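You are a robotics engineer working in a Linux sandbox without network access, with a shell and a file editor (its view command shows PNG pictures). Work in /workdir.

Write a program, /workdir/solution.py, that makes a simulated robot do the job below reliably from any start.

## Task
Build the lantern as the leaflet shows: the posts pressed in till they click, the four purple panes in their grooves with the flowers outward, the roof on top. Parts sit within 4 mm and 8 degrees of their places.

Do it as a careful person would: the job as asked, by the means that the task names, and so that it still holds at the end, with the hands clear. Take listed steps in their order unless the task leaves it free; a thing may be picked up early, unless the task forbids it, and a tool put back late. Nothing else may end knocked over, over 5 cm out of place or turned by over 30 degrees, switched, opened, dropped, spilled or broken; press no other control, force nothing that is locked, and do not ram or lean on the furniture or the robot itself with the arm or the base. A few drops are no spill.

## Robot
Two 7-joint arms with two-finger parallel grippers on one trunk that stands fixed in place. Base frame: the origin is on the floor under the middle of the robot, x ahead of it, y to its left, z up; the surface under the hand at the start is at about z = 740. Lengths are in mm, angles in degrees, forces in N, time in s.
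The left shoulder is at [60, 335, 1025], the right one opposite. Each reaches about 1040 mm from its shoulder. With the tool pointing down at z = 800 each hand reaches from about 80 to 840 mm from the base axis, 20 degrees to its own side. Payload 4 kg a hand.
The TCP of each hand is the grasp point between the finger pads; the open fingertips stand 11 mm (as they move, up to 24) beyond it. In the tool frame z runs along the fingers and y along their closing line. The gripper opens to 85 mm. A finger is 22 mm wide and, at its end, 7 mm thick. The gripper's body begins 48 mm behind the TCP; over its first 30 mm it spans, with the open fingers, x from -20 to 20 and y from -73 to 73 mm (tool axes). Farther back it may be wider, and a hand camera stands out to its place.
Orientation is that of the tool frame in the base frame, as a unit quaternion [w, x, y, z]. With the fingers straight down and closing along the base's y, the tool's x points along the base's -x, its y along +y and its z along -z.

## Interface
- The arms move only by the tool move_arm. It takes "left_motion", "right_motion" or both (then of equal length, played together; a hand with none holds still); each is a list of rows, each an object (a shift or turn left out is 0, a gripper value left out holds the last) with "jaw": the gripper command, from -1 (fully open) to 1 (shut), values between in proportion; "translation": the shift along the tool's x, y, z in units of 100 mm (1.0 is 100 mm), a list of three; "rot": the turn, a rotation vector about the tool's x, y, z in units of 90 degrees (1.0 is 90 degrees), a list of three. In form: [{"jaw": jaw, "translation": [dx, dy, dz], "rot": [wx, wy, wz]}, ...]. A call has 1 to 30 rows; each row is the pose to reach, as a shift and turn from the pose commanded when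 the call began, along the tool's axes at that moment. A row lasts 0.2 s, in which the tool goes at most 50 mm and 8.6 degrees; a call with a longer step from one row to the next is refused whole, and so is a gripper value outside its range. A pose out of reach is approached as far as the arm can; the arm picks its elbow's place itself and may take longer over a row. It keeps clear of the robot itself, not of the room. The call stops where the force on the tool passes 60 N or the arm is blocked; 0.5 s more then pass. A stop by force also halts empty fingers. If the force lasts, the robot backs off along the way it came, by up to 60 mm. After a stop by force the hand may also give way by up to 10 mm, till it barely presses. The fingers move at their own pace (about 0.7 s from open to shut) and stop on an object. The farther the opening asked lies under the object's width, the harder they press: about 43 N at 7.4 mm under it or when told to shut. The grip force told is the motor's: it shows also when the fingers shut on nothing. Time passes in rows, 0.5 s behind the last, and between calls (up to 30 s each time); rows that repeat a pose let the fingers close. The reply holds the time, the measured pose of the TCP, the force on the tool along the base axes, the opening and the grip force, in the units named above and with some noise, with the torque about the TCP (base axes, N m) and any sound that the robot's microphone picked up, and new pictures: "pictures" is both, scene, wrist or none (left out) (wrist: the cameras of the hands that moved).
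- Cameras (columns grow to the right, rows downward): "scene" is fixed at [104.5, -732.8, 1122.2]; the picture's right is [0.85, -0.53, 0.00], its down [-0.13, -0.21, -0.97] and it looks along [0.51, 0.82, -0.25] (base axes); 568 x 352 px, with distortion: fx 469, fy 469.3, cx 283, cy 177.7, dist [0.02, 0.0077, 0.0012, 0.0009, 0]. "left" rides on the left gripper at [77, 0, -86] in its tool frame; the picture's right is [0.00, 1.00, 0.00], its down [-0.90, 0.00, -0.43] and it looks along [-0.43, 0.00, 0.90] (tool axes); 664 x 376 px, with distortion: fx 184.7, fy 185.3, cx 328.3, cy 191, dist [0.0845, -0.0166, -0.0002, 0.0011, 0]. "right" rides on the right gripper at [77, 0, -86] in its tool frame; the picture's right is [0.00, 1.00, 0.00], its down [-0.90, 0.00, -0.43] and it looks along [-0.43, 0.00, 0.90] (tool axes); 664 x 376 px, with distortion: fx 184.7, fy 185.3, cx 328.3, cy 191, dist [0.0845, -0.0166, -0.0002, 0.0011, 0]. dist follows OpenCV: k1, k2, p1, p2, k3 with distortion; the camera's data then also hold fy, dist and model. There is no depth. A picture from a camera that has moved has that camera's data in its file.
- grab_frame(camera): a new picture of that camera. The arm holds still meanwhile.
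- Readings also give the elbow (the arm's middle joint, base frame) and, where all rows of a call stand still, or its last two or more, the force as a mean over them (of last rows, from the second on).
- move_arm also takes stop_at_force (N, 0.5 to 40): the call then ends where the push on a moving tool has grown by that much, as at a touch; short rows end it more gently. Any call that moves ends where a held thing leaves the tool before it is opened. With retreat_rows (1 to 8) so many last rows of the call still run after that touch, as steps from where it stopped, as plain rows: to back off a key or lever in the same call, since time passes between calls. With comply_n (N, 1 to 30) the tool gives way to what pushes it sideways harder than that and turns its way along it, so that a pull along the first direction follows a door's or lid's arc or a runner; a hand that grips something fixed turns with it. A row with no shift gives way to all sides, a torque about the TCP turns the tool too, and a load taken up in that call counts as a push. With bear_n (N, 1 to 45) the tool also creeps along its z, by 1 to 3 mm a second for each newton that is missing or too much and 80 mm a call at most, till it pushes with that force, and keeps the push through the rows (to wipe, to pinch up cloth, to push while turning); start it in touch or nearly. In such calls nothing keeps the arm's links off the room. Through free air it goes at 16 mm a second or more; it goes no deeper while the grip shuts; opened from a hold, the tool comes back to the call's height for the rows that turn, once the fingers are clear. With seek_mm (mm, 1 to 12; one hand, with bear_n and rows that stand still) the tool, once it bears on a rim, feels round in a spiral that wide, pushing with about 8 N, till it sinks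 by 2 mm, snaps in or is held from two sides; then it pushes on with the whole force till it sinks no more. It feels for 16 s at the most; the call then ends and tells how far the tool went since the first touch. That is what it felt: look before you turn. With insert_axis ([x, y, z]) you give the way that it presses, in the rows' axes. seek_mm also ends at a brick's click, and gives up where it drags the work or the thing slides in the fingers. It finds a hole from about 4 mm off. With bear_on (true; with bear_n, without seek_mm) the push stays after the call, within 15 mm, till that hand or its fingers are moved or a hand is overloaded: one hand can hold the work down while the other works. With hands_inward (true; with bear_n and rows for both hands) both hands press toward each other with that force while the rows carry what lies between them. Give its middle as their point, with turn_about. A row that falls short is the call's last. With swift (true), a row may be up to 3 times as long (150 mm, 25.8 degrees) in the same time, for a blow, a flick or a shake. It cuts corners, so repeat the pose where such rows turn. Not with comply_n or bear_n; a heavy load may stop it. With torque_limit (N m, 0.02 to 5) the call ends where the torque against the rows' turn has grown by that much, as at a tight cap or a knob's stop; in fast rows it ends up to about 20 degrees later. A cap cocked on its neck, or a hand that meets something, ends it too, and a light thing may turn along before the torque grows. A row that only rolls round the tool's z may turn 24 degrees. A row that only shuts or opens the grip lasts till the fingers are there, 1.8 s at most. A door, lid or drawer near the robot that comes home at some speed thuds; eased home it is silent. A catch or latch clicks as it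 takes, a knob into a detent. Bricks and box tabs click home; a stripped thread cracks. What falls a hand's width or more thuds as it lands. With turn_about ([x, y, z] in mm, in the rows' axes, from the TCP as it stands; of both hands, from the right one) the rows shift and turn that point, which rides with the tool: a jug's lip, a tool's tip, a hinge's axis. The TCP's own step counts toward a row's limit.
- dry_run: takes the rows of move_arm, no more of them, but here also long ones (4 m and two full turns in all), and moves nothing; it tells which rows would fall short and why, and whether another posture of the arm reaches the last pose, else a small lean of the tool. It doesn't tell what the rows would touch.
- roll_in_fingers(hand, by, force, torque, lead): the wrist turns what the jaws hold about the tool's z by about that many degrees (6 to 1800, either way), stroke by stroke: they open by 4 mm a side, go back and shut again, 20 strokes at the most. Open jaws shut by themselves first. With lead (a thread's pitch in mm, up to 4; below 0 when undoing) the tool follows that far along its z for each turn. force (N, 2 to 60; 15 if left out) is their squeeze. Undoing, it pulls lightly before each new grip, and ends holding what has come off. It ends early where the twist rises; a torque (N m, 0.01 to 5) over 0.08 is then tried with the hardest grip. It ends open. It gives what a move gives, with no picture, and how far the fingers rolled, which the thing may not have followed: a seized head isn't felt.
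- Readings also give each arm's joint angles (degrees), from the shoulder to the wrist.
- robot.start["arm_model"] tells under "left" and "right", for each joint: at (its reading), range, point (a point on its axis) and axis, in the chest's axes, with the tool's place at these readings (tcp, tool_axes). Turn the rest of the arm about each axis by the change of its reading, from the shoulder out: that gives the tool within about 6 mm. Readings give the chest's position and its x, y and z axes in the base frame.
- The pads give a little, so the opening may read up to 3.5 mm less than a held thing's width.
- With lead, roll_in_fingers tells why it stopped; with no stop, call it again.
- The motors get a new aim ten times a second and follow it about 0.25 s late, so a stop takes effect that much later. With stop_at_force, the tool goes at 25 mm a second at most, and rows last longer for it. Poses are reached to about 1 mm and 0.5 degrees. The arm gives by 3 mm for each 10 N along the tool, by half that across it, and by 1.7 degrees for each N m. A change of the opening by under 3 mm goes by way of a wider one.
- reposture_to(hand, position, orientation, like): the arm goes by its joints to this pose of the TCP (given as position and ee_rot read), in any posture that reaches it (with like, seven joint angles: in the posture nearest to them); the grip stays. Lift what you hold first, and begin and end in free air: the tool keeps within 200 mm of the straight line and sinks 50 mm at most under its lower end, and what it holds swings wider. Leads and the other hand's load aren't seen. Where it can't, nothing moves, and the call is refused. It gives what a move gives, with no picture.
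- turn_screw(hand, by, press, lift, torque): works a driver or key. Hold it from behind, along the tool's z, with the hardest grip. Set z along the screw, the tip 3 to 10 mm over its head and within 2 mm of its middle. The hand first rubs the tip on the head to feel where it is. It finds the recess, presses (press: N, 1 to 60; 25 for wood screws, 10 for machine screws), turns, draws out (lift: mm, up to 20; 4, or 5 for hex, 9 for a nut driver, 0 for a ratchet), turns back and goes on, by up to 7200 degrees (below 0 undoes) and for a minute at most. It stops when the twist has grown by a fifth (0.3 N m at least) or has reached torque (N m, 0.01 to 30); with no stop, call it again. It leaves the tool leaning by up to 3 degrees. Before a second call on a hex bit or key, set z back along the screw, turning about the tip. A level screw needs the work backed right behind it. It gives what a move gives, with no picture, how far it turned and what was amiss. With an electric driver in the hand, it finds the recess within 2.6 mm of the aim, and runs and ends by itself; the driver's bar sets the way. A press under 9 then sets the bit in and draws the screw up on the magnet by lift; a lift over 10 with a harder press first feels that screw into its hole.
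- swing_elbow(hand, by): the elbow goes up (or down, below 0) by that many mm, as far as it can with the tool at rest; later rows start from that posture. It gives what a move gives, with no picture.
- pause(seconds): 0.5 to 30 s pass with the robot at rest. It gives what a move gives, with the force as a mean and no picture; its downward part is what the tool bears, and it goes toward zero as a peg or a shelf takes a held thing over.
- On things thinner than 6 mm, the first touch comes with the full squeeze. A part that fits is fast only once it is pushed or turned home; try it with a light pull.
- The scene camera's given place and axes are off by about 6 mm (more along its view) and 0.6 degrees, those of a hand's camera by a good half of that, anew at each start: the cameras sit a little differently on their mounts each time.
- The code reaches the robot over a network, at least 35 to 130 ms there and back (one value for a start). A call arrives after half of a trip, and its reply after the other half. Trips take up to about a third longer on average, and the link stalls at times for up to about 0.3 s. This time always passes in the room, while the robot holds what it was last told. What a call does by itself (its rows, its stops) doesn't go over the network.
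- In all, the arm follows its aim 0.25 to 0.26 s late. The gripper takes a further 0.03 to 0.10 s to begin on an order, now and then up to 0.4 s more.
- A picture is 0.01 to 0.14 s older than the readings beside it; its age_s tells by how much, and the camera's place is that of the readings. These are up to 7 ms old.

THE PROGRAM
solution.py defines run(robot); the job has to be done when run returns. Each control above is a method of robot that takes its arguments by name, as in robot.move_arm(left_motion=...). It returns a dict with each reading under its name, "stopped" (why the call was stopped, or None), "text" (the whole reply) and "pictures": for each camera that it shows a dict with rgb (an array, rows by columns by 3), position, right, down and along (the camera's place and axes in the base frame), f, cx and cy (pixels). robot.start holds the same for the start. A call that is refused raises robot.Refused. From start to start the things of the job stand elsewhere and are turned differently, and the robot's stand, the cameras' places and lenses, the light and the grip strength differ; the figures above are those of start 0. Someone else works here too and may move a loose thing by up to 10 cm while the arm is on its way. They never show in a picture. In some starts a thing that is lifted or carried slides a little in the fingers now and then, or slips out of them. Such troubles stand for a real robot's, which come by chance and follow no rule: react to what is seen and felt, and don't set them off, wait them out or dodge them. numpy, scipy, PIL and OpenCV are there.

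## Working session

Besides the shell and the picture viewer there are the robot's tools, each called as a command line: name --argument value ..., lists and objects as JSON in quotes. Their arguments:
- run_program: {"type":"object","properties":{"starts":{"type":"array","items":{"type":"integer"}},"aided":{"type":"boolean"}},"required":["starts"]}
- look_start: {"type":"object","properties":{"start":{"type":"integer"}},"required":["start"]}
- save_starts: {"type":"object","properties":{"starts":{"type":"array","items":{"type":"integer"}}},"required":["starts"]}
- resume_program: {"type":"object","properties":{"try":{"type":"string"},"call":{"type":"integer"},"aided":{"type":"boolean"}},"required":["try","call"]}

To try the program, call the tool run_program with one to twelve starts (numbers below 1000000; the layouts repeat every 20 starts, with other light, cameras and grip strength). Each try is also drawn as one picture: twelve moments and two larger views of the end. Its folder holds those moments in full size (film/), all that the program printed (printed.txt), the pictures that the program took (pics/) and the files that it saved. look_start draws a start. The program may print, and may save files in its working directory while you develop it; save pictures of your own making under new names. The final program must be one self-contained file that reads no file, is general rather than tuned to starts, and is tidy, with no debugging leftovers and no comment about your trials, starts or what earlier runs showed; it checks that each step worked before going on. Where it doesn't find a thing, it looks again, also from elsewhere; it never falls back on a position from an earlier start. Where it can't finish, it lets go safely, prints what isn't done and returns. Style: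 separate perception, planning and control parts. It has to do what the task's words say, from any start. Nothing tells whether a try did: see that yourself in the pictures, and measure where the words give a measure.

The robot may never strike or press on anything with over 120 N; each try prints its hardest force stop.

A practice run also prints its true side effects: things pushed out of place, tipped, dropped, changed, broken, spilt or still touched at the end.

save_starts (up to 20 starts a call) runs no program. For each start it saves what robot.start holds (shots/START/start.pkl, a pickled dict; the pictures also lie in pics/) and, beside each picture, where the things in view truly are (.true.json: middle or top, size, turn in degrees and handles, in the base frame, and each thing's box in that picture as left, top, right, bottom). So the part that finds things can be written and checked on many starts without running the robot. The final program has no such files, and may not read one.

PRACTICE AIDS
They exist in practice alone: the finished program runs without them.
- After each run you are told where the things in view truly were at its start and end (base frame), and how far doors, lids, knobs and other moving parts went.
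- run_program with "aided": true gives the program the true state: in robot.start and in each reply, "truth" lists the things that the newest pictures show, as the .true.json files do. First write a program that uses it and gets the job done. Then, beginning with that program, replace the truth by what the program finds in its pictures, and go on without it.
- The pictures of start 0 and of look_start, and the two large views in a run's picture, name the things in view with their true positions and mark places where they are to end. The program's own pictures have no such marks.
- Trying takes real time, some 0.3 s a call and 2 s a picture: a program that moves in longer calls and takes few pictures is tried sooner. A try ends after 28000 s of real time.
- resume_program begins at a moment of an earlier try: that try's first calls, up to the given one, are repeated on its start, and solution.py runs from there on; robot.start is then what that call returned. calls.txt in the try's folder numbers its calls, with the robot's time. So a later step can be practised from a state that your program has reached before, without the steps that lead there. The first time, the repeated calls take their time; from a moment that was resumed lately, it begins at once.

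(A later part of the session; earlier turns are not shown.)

View /workdir/v/a.png

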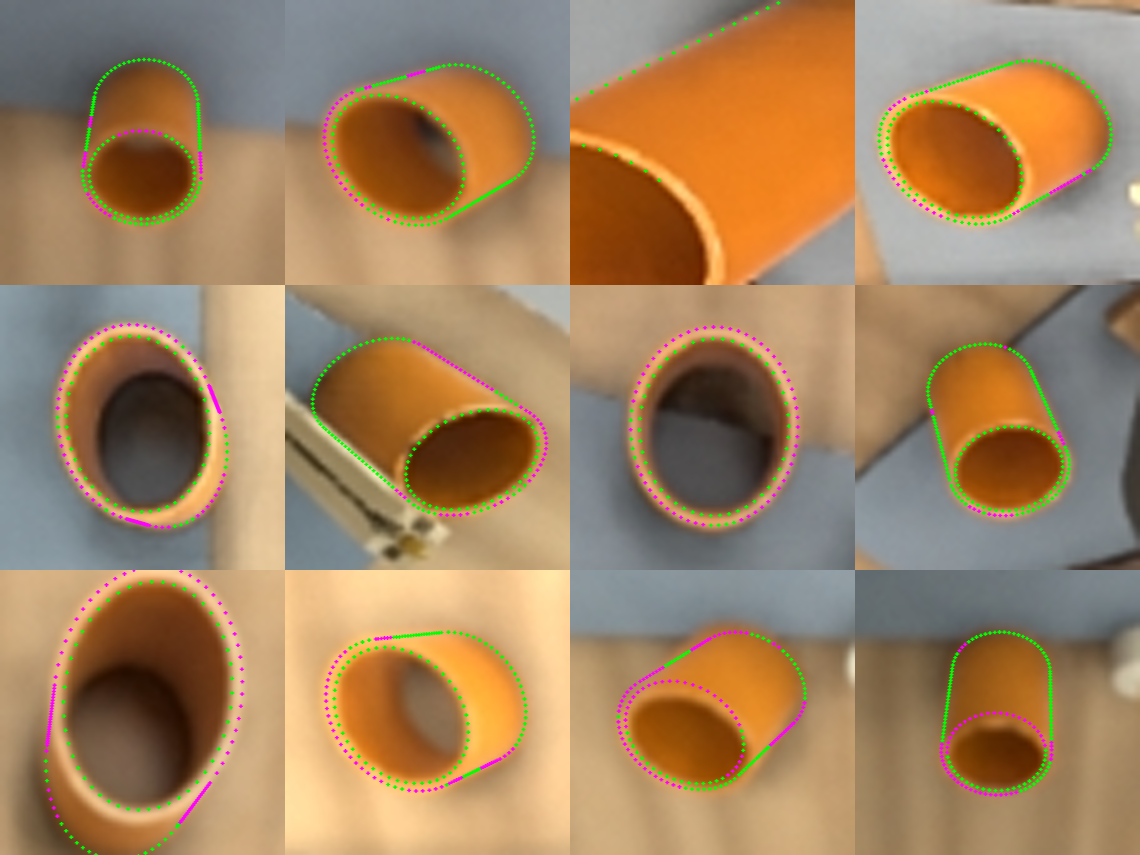

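```bash
cd /workdir; ls -la . src dev runs | head -150; wc -l src/*.py dev/*.py
```

```text
.:
total 72
drwxr-xr-x  9 agent agent  4096 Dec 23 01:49 .
drwxr-xr-x 22 root  root   4096 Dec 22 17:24 ..
drwxr-xr-x  2 agent agent  4096 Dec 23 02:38 dev
-rw-r--r--  1 agent agent   614 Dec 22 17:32 mont.py
drwxr-xr-x  2 agent agent  4096 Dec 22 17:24 pics
drwxr-xr-x 30 agent agent  4096 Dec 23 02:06 runs
drwxr-xr-x 22 agent agent  4096 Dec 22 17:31 shots
-rw-r--r--  1 agent agent 32158 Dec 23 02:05 solution.py
drwxr-xr-x  2 agent agent  4096 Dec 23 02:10 src
drwxr-xr-x  3 agent agent  4096 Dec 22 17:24 start0
drwxr-xr-x  2 agent agent  4096 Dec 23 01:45 v

dev:
total 112
drwxr-xr-x 2 agent agent 4096 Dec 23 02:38 .
drwxr-xr-x 9 agent agent 4096 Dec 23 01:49 ..
-rw-r--r-- 1 agent agent 3290 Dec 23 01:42 ba0.py
-rw-r--r-- 1 agent agent  268 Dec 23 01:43 ba_left.pkl
-rw-r--r-- 1 agent agent  268 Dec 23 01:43 ba_right.pkl
-rw-r--r-- 1 agent agent  358 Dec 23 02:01 cal_007_start0.pkl
-rw-r--r-- 1 agent agent  358 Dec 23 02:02 cal_007_start4.pkl
-rw-r--r-- 1 agent agent 8306 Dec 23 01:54 job1.py
-rw-r--r-- 1 agent agent 1069 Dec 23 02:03 job2.py
-rw-r--r-- 1 agent agent 1005 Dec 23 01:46 layouts.py
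-rw-r--r-- 1 agent agent 2003 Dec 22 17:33 lib0.py
-rw-r--r-- 1 agent agent 2835 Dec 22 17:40 lib1.py
-rw-r--r-- 1 agent agent  973 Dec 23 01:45 m2.py
-rw-r--r-- 1 agent agent 1740 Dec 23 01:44 meas.py
-rw-r--r-- 1 agent agent 3108 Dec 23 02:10 off.py
-rw-r--r-- 1 agent agent  596 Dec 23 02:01 pics.py
-rw-r--r-- 1 agent agent 1117 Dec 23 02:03 plot.py
-rw-r--r-- 1 agent agent 1666 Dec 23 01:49 t1.py
-rw-r--r-- 1 agent agent 1594 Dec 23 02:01 t2.py
-rw-r--r-- 1 agent agent  681 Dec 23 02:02 t3.py
-rw-r--r-- 1 agent agent 2102 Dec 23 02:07 t4.py
-rw-r--r-- 1 agent agent 1105 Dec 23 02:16 t5.py
-rw-r--r-- 1 agent agent 1278 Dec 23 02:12 t6.py
-rw-r--r-- 1 agent agent  551 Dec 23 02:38 t7.py
-rw-r--r-- 1 agent agent  655 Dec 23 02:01 tl.py
-rw-r--r-- 1 agent agent 1919 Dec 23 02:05 wrap.py

runs:
total 120
drwxr-xr-x 30 agent agent 4096 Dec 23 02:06 .
drwxr-xr-x  9 agent agent 4096 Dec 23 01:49 ..
drwxr-xr-x  3 agent agent 4096 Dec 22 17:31 002_start1
drwxr-xr-x  4 agent agent 4096 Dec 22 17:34 003_start0
drwxr-xr-x  4 agent agent 4096 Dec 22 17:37 004_start0
drwxr-xr-x  4 agent agent 4096 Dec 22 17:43 005_start0
drwxr-xr-x  4 agent agent 4096 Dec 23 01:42 005_start5
drwxr-xr-x  4 agent agent 4096 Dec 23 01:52 006_start0
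drwxr-xr-x  4 agent agent 4096 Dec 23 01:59 007_start0
drwxr-xr-x  4 agent agent 4096 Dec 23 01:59 007_start4
drwxr-xr-x  4 agent agent 4096 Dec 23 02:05 008_start20
drwxr-xr-x  4 agent agent 4096 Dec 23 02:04 008_start21
drwxr-xr-x  4 agent agent 4096 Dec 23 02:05 008_start22
drwxr-xr-x  4 agent agent 4096 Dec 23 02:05 008_start23
drwxr-xr-x  4 agent agent 4096 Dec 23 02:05 008_start24
drwxr-xr-x  4 agent agent 4096 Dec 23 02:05 008_start25
drwxr-xr-x  4 agent agent 4096 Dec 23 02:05 008_start26
drwxr-xr-x  4 agent agent 4096 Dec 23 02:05 008_start27
drwxr-xr-x  4 agent agent 4096 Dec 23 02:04 008_start28
drwxr-xr-x  4 agent agent 4096 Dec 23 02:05 008_start29
drwxr-xr-x  4 agent agent 4096 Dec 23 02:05 008_start30
drwxr-xr-x  4 agent agent 4096 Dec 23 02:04 008_start31
drwxr-xr-x  4 agent agent 4096 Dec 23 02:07 009_start32
drwxr-xr-x  4 agent agent 4096 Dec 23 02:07 009_start33
drwxr-xr-x  4 agent agent 4096 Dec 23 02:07 009_start34
drwxr-xr-x  4 agent agent 4096 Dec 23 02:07 009_start35
drwxr-xr-x  4 agent agent 4096 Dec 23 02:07 009_start36
drwxr-xr-x  4 agent agent 4096 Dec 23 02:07 009_start37
drwxr-xr-x  4 agent agent 4096 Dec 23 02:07 009_start38
drwxr-xr-x  4 agent agent 4096 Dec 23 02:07 009_start39

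src:
total 56
drwxr-xr-x 2 agent agent  4096 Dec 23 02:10 .
drwxr-xr-x 9 agent agent  4096 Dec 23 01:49 ..
-rw-r--r-- 1 agent agent  5404 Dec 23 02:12 a_head.py
-rw-r--r-- 1 agent agent 19403 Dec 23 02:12 b_see.py
-rw-r--r-- 1 agent agent  7743 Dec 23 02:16 c_find.py
-rw-r--r-- 1 agent agent  3597 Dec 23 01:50 d_plan.py
-rw-r--r-- 1 agent agent  5652 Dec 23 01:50 e_ctl.py
  170 src/a_head.py
  410 src/b_see.py
  157 src/c_find.py
   81 src/d_plan.py
  124 src/e_ctl.py
   63 dev/ba0.py
  125 dev/job1.py
   19 dev/job2.py
   18 dev/layouts.py
   40 dev/lib0.py
   54 dev/lib1.py
   18 dev/m2.py
   28 dev/meas.py
   58 dev/off.py
   16 dev/pics.py
   20 dev/plot.py
   25 dev/t1.py
   19 dev/t2.py
    7 dev/t3.py
   34 dev/t4.py
   18 dev/t5.py
   24 dev/t6.py
   11 dev/t7.py
   13 dev/tl.py
   37 dev/wrap.py
 1589 total
```

```bash
cd /workdir; cat src/a_head.py src/b_see.py
```

```text
"""Builds the lantern: posts, candle, shade, panes and roof, in the leaflet's order.

Lengths are in mm, angles in degrees, forces in N. The file has five parts:
geometry, the kit's dimensions, perception, planning and control; the job at
its end strings them together.
"""
import itertools
from collections import namedtuple

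import cv2
import numpy as np
from scipy import ndimage
from scipy.optimize import least_squares
from scipy.spatial.transform import Rotation

# =============================================================================
# Geometry
# =============================================================================

X, Y, Z = np.eye(3)


def unit(v):
    v = np.asarray(v, float)
    return v / np.maximum(np.linalg.norm(v, axis=-1, keepdims=True), 1e-9)


def rotation(vector):
    return Rotation.from_rotvec(vector, degrees=True).as_matrix()


def rotation_vector(matrix):
    return Rotation.from_matrix(matrix).as_rotvec(degrees=True)


def heading(v):
    return float(np.degrees(np.arctan2(v[1], v[0])))


def direction(angle):
    return rotation(angle * Z) @ X


def angle_between(a, b):
    return float(np.degrees(np.arccos(np.clip(unit(a) @ unit(b), -1, 1))))


def wrap(angle, period=360.0):
    return (angle + period / 2) % period - period / 2


class Pose:
    """A rigid placement: `a @ b` composes, `a(points)` maps points."""

    def __init__(self, t=(0, 0, 0), R=None):
        self.t = np.array(t, float)
        self.R = np.eye(3) if R is None else R

    def __matmul__(self, other):
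        return Pose(self(other.t), self.R @ other.R)

    def __call__(self, points):
        return np.asarray(points, float) @ self.R.T + self.t

    def inverse(self):
        return Pose(-self.R.T @ self.t, self.R.T)

    def shifted(self, offset):
        return Pose(self.t + offset, self.R)

    def nudged(self, step):
        """Shifted by step[:3] and turned by step[3:], in its own axes."""
        return self @ Pose(step[:3], rotation(step[3:]))

    def distance(self, other):
        return float(np.linalg.norm(self.t - other.t))

    def angle(self, other):
        return float(np.linalg.norm(rotation_vector(self.R.T @ other.R)))

    @property
    def yaw(self):
        return heading(self.R[:, 0])

    @property
    def tilt(self):
        return angle_between(self.R[:, 2], Z)


def upright(position, yaw=0.0):
    return Pose(position, rotation(yaw * Z))


def turn(vector):
    return Pose(R=rotation(vector))


def grid_in_box(low, high, step):
    axes = [np.linspace(a, b, max(2, int(np.ceil((b - a) / step)) + 1)) for a, b in zip(low, high)]
    return np.stack(np.meshgrid(*axes), -1).reshape(-1, 3)


def box_blocks(low, high, eye, points):
    """Which sight lines from the eye to the points pass through the box."""
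    ray = points - eye
    ray = np.where(np.abs(ray) < 1e-9, 1e-9, ray)
    a, b = (np.asarray(low) - eye) / ray, (np.asarray(high) - eye) / ray
    enter, leave = np.minimum(a, b).max(-1), np.maximum(a, b).min(-1)
    return (enter < leave) & (enter < 1) & (leave > 0)


# =============================================================================
# Dimensions
# =============================================================================

TABLE_Z = 740.0
BOARD_HEIGHT, BOARD_HALF = 8.0, (130.0, 160.0)

# Base: origin in the middle of its top face.
PLATE_HALF, BASE_HEIGHT = 80.0, 18.0
SOCKET_OFFSET, SOCKET_HALF = 64.7, 7.5
RING_RADIUS, RING_HEIGHT = 21.2, 5.0

# Post: origin in the middle of its top face, under the pin.
POST_HALF, POST_BODY, TENON_HALF, TENON_LENGTH = 9.0, 123.5, 5.0, 11.0
PIN_RADIUS, PIN_HEIGHT = 3.0, 8.5
MOUTH_HALF, MOUTH_DEPTH, CORE_HALF = 3.2, 8.0, 4.0
POST_TOP_IN_HOLDER = 144.5

# Candle, shade and roof: origin in the middle of the underside.
CANDLE_RADIUS, CANDLE_HEIGHT = 18.5, 20.5
FLAME_RADIUS, FLAME_HALF_HEIGHT, FLAME_TOP = 4.2, 9.0, 40.0
SHADE_RADIUS, SHADE_WALL, SHADE_HEIGHT = 26.2, 2.8, 60.0
ROOF_THICKNESS, ROOF_HOLE_HALF = 6.0, 3.7
KNOB_RADIUS, KNOB_FOOT, KNOB_SHOULDER, KNOB_TOP = 12.4, 20.0, 42.0, 46.0

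# Pane: origin in its middle, y out of the flowered face.
PANE_RADIUS, PANE_THICKNESS, PANE_HOLE = 60.0, 1.2, 7.5
PANE_MIDDLE_IN_HOLDER = 72.0

# Hand, in the tool frame.
FULL_OPENING = 85.0
DOWN = np.diag([-1.0, 1.0, -1.0])
CAMERA_PLACE = np.array([76.9, 0.0, -86.3])
CAMERA_AXES = rotation(-25.5 * Y) @ np.column_stack([Y, -X, Z])


def fingertip(opening):
    """How far the fingertips stand beyond the TCP; they swing on 57 mm links."""
    return 24.3 - 57.0 + np.sqrt(57.0 ** 2 - (min(opening, FULL_OPENING) / 2 - 5.4) ** 2)


def finger_boxes(opening):
    """Boxes round the pads, links and palm."""
    half, tip = opening / 2, fingertip(opening)
    boxes = [((-21, -46, -80), (21, 46, -46))]
    for x, inner, outer, back, front in ((11.5, 0, 8, 18, -0.5), (11.5, 0, 15, 40, 16),
                                         (20, -4, 30, 72, 36)):
        for side in (-1, 1):
            y = sorted((side * max(half + inner, 0), side * (half + outer)))
            boxes.append(((-x, y[0], tip - back), (x, y[1], tip - front)))
    return boxes


def hand_boxes(opening):
    """The fingers with the knuckles, wrist and camera behind them."""
    return finger_boxes(opening) + [((-20, -73, -80), (20, 73, -48)),
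                                    ((-62, -45, -200), (45, 45, -76)),
                                    ((30, -25, -200), (105, 25, -72))]


# =============================================================================
# Perception: views
# =============================================================================

# Colours as ranges of log(red/green), log(blue/green) and log(green), less the table's own.
COLOURS = {"wood": ((-.12, -.10, -.7), (.13, .07, .6)), "brown": ((-.11, .07, -1.3), (.11, .27, .12)),
           "amber": ((.14, -3, -2), (.9, .08, .4)), "brass": ((-.15, -2, -.9), (.17, -.16, .5)),
           "white": ((-.30, .05, .12), (-.07, .4, 1)), "slate": ((-.40, .20, -.8), (-.16, .45, .15)),
           "purple": ((-.10, .50, -2.5), (.70, 2, .1)), "red": ((.50, .10, -2.5), (2.5, .60, .1))}
COLOUR_SOFTNESS = np.array([.04, .04, .15])

Shape = namedtuple("Shape", "name edges boxes")
Part = namedtuple("Part", "shape pose")


def tones(rgb):
    red, green, blue = np.moveaxis(np.log(np.maximum(rgb, 0) + 8), -1, 0)
    return np.stack([red - green, blue - green, green], -1)


def hidden(eye, points, parts):
    """Which points the parts hide from the eye."""
    blocked = np.zeros(len(points), bool)
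    for shape, pose in parts:
        inverse = pose.inverse()
        local_eye, local = inverse(eye), inverse(points)
        for low, high in shape.boxes:
            blocked |= box_blocks(np.subtract(low, 1), np.add(high, 1), local_eye, local)
    return blocked


class Camera:
    """What is learnt about a hand's camera: its mount's error and how the table looks to it."""

    def __init__(self):
        self.error = np.zeros(6)
        self.table_tone = np.zeros(3)

    def learn_table(self, views):
        points = grid_in_box((350, -500, TABLE_Z), (750, 600, TABLE_Z), 10)
        seen = np.vstack([tones(v.sample(v.project(points)[None])[0][v.shows(points)]) for v in views])
        warmth = seen[:, 0] - seen[:, 1]
        wood = seen[(warmth > .3) & (warmth < 1.1) & (seen[:, 0] < .45) & (seen[:, 1] < -.1)]
        if len(wood):
            self.table_tone = np.median(wood[wood[:, 2] > np.median(wood[:, 2]) - .3], 0)


class View:
    """A picture of a hand's camera, with the tool's pose and opening at that time."""

    def __init__(self, picture, tcp, opening, camera):
        self.rgb = np.asarray(picture["rgb"], np.float32)
        self.focal = np.array([picture["f"], picture.get("fy", picture["f"])])
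        self.centre = np.array([picture["cx"], picture["cy"]])
        self.distortion = np.asarray(picture.get("dist", np.zeros(5)), float)
        axes = np.column_stack([picture[k] for k in ("right", "down", "along")])
        self.tool = Pose(tcp, Rotation.from_matrix(axes).as_matrix() @ CAMERA_AXES.T)
        self.fingers = Part(Shape("fingers", None, finger_boxes(opening)), self.tool)
        self.camera = camera

    def eye(self, error=None):
        error = self.camera.error if error is None else error
        return self.tool @ Pose(CAMERA_PLACE, CAMERA_AXES).nudged(error)

    def project(self, points, error=None):
        q = self.eye(error).inverse()(points)
        x, y = (np.clip(q[..., k] / np.maximum(q[..., 2], 1.0), -1.9, 1.9) for k in (0, 1))
        k1, k2, p1, p2, k3 = self.distortion
        r2 = x * x + y * y
        gain = 1 + r2 * (k1 + r2 * (k2 + r2 * k3))
        bent = np.stack([x * gain + 2 * p1 * x * y + p2 * (r2 + 2 * x * x),
                         y * gain + 2 * p2 * x * y + p1 * (r2 + 2 * y * y)], -1)
        return bent * self.focal + self.centre

    def shows(self, points, covers=()):
        """Which points lie in the picture, hidden neither by the fingers nor by the covers."""
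        eye, pixels = self.eye(), self.project(points)
        seen = np.all((pixels > 4) & (pixels < np.array(self.rgb.shape[1::-1]) - 5), -1)
        seen &= (points - eye.t) @ eye.R[:, 2] > 20
        return seen & ~hidden(eye.t, points, [self.fingers, *covers])

    def sample(self, pixels):
        pixels = pixels.astype(np.float32)
        return cv2.remap(self.rgb, pixels[..., 0], pixels[..., 1], cv2.INTER_CUBIC,
                         borderMode=cv2.BORDER_REPLICATE)

    def likeness(self, rgb, colours):
        """How well pixel values match any of the named colours, from 0 to 1."""
        tone, best = tones(rgb) - self.camera.table_tone, 0
        for low, high in (COLOURS[name] for name in colours.split()):
            inside = np.minimum(tone - low, high - tone) / COLOUR_SOFTNESS + .5
            best = np.maximum(best, np.clip(inside, 0, 1).prod(-1))
        return np.float32(best)

    def open_area(self, covers=()):
        """A mask of the picture without the fingers and the covers."""
        mask = np.ones(self.rgb.shape[:2], np.float32)
        for shape, pose in [self.fingers, *covers]:
            for low, high in shape.boxes:
                outline = cv2.convexHull(np.int32(self.project(pose(grid_in_box(low, high, 30)))))
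                cv2.fillConvexPoly(mask, outline, 0)
        return mask


# =============================================================================
# Perception: what each part's edges look like
# =============================================================================

# An edge is a step from inside to outside in a mix of the colours, or a thin line.
DARK, BRIGHT, WHITE, AMBER, ANY_STEP, DARK_LINE, BRIGHT_LINE = range(7)
EDGE_COLOURS = np.array([[0, 1, 0], [-.5, -.5, 0], [0, -.3, -.7], [-.3, 0, .8], [0, 0, 0],
                         [.5, .5, 0], [-.5, -.5, 0]], np.float32)

Edges = namedtuple("Edges", "points tangents outward kinds")


def join(pieces):
    return Edges(*(np.concatenate(values) for values in zip(*pieces)))


def segment(a, b, outward, kind, step=3.0):
    a, b = np.array(a, float), np.array(b, float)
    count = max(2, int(np.linalg.norm(b - a) / step))
    points = a + np.outer((np.arange(count) + .5) / count, b - a)
    return Edges(points, np.tile(unit(b - a), (count, 1)), np.tile(unit(outward), (count, 1)),
                 np.full(count, kind))


def circle(radius, z, kind, step=3.0, keep=None):
    angles = np.linspace(0, 2 * np.pi, int(2 * np.pi * radius / step), endpoint=False)
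    radial = np.column_stack([np.cos(angles), np.sin(angles), 0 * angles])
    if keep is not None:
        radial = radial[keep(radial)]
    return Edges(radial * radius + z * Z, np.cross(Z, radial), radial, np.full(len(radial), kind))


def sides():
    """The outward and lengthwise directions of a square's four sides."""
    return [(direction(90 * k), direction(90 * k + 90)) for k in range(4)]


def square(middle, half, kind, step=3.0):
    return [segment(middle + half * out - .75 * half * along, middle + half * out + .75 * half * along,
                    out, kind, step) for out, along in sides()]


def prism_outline(eye, half, bottom, top, kind, step=3.0, ends=(-1, 1)):
    """The silhouette of a square prism about the z axis."""
    pieces = []
    for out, along in sides():
        facing = eye @ out > half
        for end in ends:
            z = top if end > 0 else bottom
            if facing != (end * (eye[2] - z) > 0):
                middle, reach = half * out + z * Z, .92 * half * along
                pieces.append(segment(middle - reach, middle + reach, out + end * Z, kind, step))
        if facing != (eye @ along > half) and top - bottom > 30:
            corner = half * (out + along)
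            pieces.append(segment(corner + bottom * Z, corner + top * Z, out + along, kind, step))
    return pieces


def cylinder_outline(eye, radius, bottom, top, kind, step=2.5, ends=(-1, 1)):
    """The silhouette of a cylinder about the z axis."""
    pieces = []
    for end in ends:
        z = top if end > 0 else bottom
        cap_facing = end * (eye[2] - z) > 0
        arc = circle(radius, z, kind, step, lambda radial: (radial @ eye > radius) != cap_facing)
        pieces.append(arc._replace(outward=arc.outward + end * Z))
    distance = np.hypot(eye[0], eye[1])
    if distance > radius + 15:
        for side in (-1, 1):
            out = direction(heading(eye) + side * np.degrees(np.arccos(radius / distance)))
            pieces.append(segment(radius * out + bottom * Z, radius * out + top * Z, out, kind, step))
    return pieces


def ellipsoid_outline(eye, middle, half_axes, kind, count=24):
    """The silhouette of a small ellipsoid."""
    sight = unit((eye - middle) / half_axes)
    first = unit(np.cross(sight, X + .3 * Y))
    angles = np.linspace(0, 2 * np.pi, count, endpoint=False)
    radial = np.outer(np.cos(angles), first) + np.outer(np.sin(angles), np.cross(sight, first))
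    return Edges(middle + radial * half_axes, unit(np.cross(sight, radial) * half_axes),
                 unit(radial * half_axes), np.full(count, kind))


def corners():
    return [SOCKET_OFFSET * (out + along) for out, along in sides()]


def base_edges(eye):
    pieces = prism_outline(eye, PLATE_HALF, -BASE_HEIGHT, 0, DARK)
    for corner in corners():
        pieces += square(corner, SOCKET_HALF, DARK)
    return join(pieces)


def post_edges(eye):
    pieces = prism_outline(eye, POST_HALF, -POST_BODY, 0, ANY_STEP, 4.0, ends=(-1,))
    pieces += cylinder_outline(eye, PIN_RADIUS, 1, PIN_HEIGHT - 3.5, AMBER, 1.0, ends=())
    for out, along in sides():
        if unit(eye + POST_BODY / 2 * Z) @ out > .15:
            face = POST_HALF * out
            pieces.append(segment(face - (MOUTH_DEPTH + 3) * Z, face - (POST_BODY - 3) * Z,
                                  along, DARK_LINE, 4.0))
        for side in (-1, 1) if eye[2] > 20 and unit(eye) @ out > -.25 else ():
            lip = side * MOUTH_HALF * along
            pieces.append(segment(lip + (CORE_HALF + .5) * out, lip + (POST_HALF - 1) * out,
                                  -side * along, BRIGHT, .8))
    return join(pieces)


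def candle_edges(eye):
    pieces = cylinder_outline(eye, CANDLE_RADIUS, 0, CANDLE_HEIGHT, WHITE, 2.0)
    pieces.append(circle(CANDLE_RADIUS, CANDLE_HEIGHT, ANY_STEP, 2.0, lambda radial: radial @ eye > CANDLE_RADIUS))
    pieces.append(ellipsoid_outline(eye, (FLAME_TOP - FLAME_HALF_HEIGHT) * Z,
                                    np.array([FLAME_RADIUS, FLAME_RADIUS, FLAME_HALF_HEIGHT]), AMBER))
    return join(pieces)


def shade_edges(eye):
    pieces = cylinder_outline(eye, SHADE_RADIUS, 0, SHADE_HEIGHT, AMBER)
    if eye[2] > SHADE_HEIGHT + 20:
        pieces.append(circle(SHADE_RADIUS - SHADE_WALL, SHADE_HEIGHT, DARK))
    return join(pieces)


def roof_edges(eye):
    pieces = prism_outline(eye, PLATE_HALF, 0, ROOF_THICKNESS, DARK)
    pieces += cylinder_outline(eye, KNOB_RADIUS, KNOB_FOOT + 8, KNOB_SHOULDER, BRIGHT, ends=(1,))
    for corner in corners():
        pieces += square(corner + ROOF_THICKNESS * Z, ROOF_HOLE_HALF, ANY_STEP, 2.5)
    return join(pieces)


def pane_edges(eye):
    face = np.sign(eye[1]) * PANE_THICKNESS / 2
    rim = circle(PANE_RADIUS - .3, face, DARK)
    stand_up = rotation(-90 * X)
    return Edges(*(values @ stand_up.T for values in rim[:3]), rim.kinds)


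def column(half, bottom, top):
    return (-half, -half, bottom), (half, half, top)


def disc_boxes(radius, half_thickness):
    return [((-radius * np.cos(a), -half_thickness, -radius * np.sin(b)),
             (radius * np.cos(a), half_thickness, radius * np.sin(b)))
            for a, b in itertools.pairwise(np.linspace(0, np.pi / 2, 5))]


BASE = Shape("base", base_edges, [column(PLATE_HALF, -BASE_HEIGHT, -2)])
POST = Shape("post", post_edges, [column(POST_HALF, -POST_BODY, 0), column(PIN_RADIUS, 0, PIN_HEIGHT),
                                  column(TENON_HALF, -POST_BODY - TENON_LENGTH, -POST_BODY)])
CANDLE = Shape("candle", candle_edges, [column(CANDLE_RADIUS, 0, CANDLE_HEIGHT), column(4, 0, FLAME_TOP)])
SHADE = Shape("shade", shade_edges, [column(SHADE_RADIUS, 0, SHADE_HEIGHT)])
PANE = Shape("pane", pane_edges, disc_boxes(PANE_RADIUS, 1.5))
ROOF = Shape("roof", roof_edges, [column(PLATE_HALF, 0, ROOF_THICKNESS), column(40, 0, KNOB_FOOT - 6),
                                  column(KNOB_RADIUS, 0, KNOB_TOP)])


def frame_edges(built):
    """The edges of the base with its posts, less what the built parts hide of each other."""
    def edges(eye):
        pieces = []
        for part in [Part(BASE, Pose())] + [p for p in built if p.shape is POST]:
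            own, R = part.shape.edges(part.pose.inverse()(eye)), part.pose.R
            own = Edges(part.pose(own.points), own.tangents @ R.T, own.outward @ R.T, own.kinds)
            seen = ~hidden(eye, own.points, [p for p in built if p is not part])
            pieces.append(Edges(*(values[seen] for values in own)))
        return join(pieces)
    return edges


# =============================================================================
# Perception: fitting a part's edges to pictures
# =============================================================================

Fit = namedtuple("Fit", "pose support probes")
EDGE_THRESHOLD = .05
PROFILE_STEP = .5


class Probe:
    """The edge strength across each visible model edge of a part in one view."""

    def __init__(self, view, model, pose, reach, covers):
        edges = model(pose.inverse()(view.eye().t))
        world = pose(edges.points)
        seen = view.shows(world, covers)
        self.view, self.points, kinds, world = view, edges.points[seen], edges.kinds[seen], world[seen]
        self.pixels = view.project(world)
        along = unit(view.project(pose(self.points + .3 * edges.tangents[seen])) - self.pixels)
        outward = view.project(pose(self.points + .3 * edges.outward[seen])) - self.pixels
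        across = np.column_stack([along[:, 1], -along[:, 0]])
        self.across = across * np.where(np.sum(across * outward, 1) < 0, -1, 1)[:, None]
        self.offsets = np.arange(-reach, reach + .01, PROFILE_STEP)
        self.strength = np.zeros((len(world), len(self.offsets)))
        if len(world):
            self.strength = self._measure(along, kinds, reach)

    def _measure(self, along, kinds, reach):
        steps = np.arange(-reach - 2, reach + 2.01, PROFILE_STEP)
        line = self.pixels[:, None] + self.across[:, None] * steps[None, :, None]
        colour = sum(self.view.sample(line + k * along[:, None]) for k in (-1, 0, 1)) / 3
        mixed = np.einsum("nsc,nc->ns", colour, EDGE_COLOURS[kinds])
        step = mixed[:, 6:-2] - mixed[:, 2:-6]
        any_step = np.linalg.norm(colour[:, 6:-2] - colour[:, 2:-6], axis=2) * .6
        thin = (mixed[:, 8:] + mixed[:, :-8]) / 2 - mixed[:, 4:-4] - .3 * abs(mixed[:, 8:] - mixed[:, :-8])
        kind = kinds[:, None]
        response = np.where(kind == ANY_STEP, any_step, np.where(kind >= DARK_LINE, thin, step))
        return response / (colour.mean((1, 2))[:, None] + 30)

    def moved(self, pose, error=None):
        """How far each edge lies across from where it was probed, were the part at pose."""
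        return np.sum((self.view.project(pose(self.points), error) - self.pixels) * self.across, 1)

    def peaks(self):
        """The offset of the best edge near the middle of each profile, and whether there is one."""
        s = self.strength
        inner, rows = s[:, 1:-1], np.arange(len(s))
        is_peak = (inner >= s[:, :-2]) & (inner > s[:, 2:]) & (inner > EDGE_THRESHOLD)
        k = np.argmax(is_peak * inner / (1 + (self.offsets[1:-1] / 1.5) ** 2), 1) + 1
        a, b, c = s[rows, k - 1], s[rows, k], s[rows, k + 1]
        fraction = np.clip((a - c) / np.minimum(a - 2 * b + c, -1e-9) / 2, -1, 1)
        return self.offsets[k] + PROFILE_STEP * fraction, is_peak.any(1)


def edge_slopes(probes, guess, step):
    """How the edges move in the pictures with each of the pose's six freedoms."""
    return np.column_stack([
        np.concatenate([p.moved(guess.nudged(step + .1 * e)) for p in probes]) / .1 for e in np.eye(6)])


def search_pose(probes, guess, step, spread, random):
    """The nearby step of the pose that puts the most model edges on picture edges."""
    slopes = edge_slopes(probes, guess, step)
    strength = np.vstack([np.clip(p.strength, 0, None) for p in probes])
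    strength = strength / (strength + 4 * EDGE_THRESHOLD)
    rows, width = np.arange(len(strength)), strength.shape[1]
    mean, covariance = step, np.diag(spread ** 2)
    for blur in (4, 3, 2, 1.5, 1):
        smooth = np.pad(ndimage.gaussian_filter1d(strength, blur, axis=1), ((0, 0), (1, 1))) * blur ** .5
        trials = random.multivariate_normal(mean, covariance, 1500, method="cholesky")
        trials[0] = mean
        columns = np.rint((trials - step) @ slopes.T / PROFILE_STEP + (width + 1) / 2).astype(int)
        score = smooth[rows, np.clip(columns, 0, width + 1)].mean(1)
        score -= .002 * np.sum((trials / spread) ** 2, 1)
        best = trials[np.argsort(-score)[:30]]
        mean = best[:5].mean(0)
        covariance = 1.5 * np.cov(best.T) + np.diag((.03 * spread) ** 2)
    return mean


def fit(views, model, guess, spread, covers=(), reach=12):
    """Moves the guess till the model's edges lie on those of the pictures.

    The spread tells how far off the guess may be, along and about its own axes.
    The support is the share of the visible edges that were found in the end.
    """
    spread, step = np.array(spread, float), np.zeros(6)
    probe = lambda pixels: [Probe(v, model, guess.nudged(step), pixels, covers) for v in views]
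    if reach:
        probes = probe(reach)
        if sum(len(p.points) for p in probes) < 15:
            return Fit(guess, 0.0, probes)
        step = search_pose(probes, guess, step, spread, np.random.default_rng(0))
    for softness in (1.2, .8, .5, .5):
        probes = probe(3)
        offsets, found = (np.concatenate(c) for c in zip(*(p.peaks() for p in probes)))
        if len(found) < 15:
            return Fit(guess, 0.0, probes)
        slopes, change = edge_slopes(probes, guess, step), np.zeros(6)
        for _ in range(4):
            weights = found / (1 + ((offsets - slopes @ change) / softness) ** 2)
            change = np.linalg.solve((slopes.T * weights) @ slopes + np.diag(spread ** -2.0),
                                     (slopes.T * weights) @ offsets - step / spread ** 2)
        step = step + change
    return Fit(guess.nudged(step), float(np.mean(found & (abs(offsets - slopes @ change) < 1))), probes)


def calibrate(views, base):
    """Finds the camera's mount and the base's pose together, from views of the base.

    Returns the base's fit and the least support that any one view gives it.
    """
    camera = views[0].camera
    spread = np.array([20, 20, .05, .01, .01, 10, 3, 3, 6, .4, .4, .4])
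    fits = [fit([v], base_edges, base, (6, 6, 4, .3, .3, 3), reach=14) for v in views]
    state = np.r_[np.zeros(6), camera.error]
    probes = [f.probes[0] for f in fits if f.support > .4]
    for _ in range(3 if probes else 0):
        targets = [p.peaks() for p in probes]

        def misfit(x):
            pose = base.nudged(x[:6])
            return np.concatenate([(p.moved(pose, x[6:]) - offsets)[found]
                                   for p, (offsets, found) in zip(probes, targets)] + [x / spread])

        state = least_squares(misfit, state, loss="soft_l1", f_scale=.4, max_nfev=25).x
        camera.error = state[6:]
        probes = [Probe(v, base_edges, base.nudged(state[:6]), 3, ()) for v in views]
    supports = [np.mean(found & (abs(offsets) < 1)) if len(found) else 0.0
                for offsets, found in (p.peaks() for p in probes)]
    return base.nudged(state[:6]), supports
```

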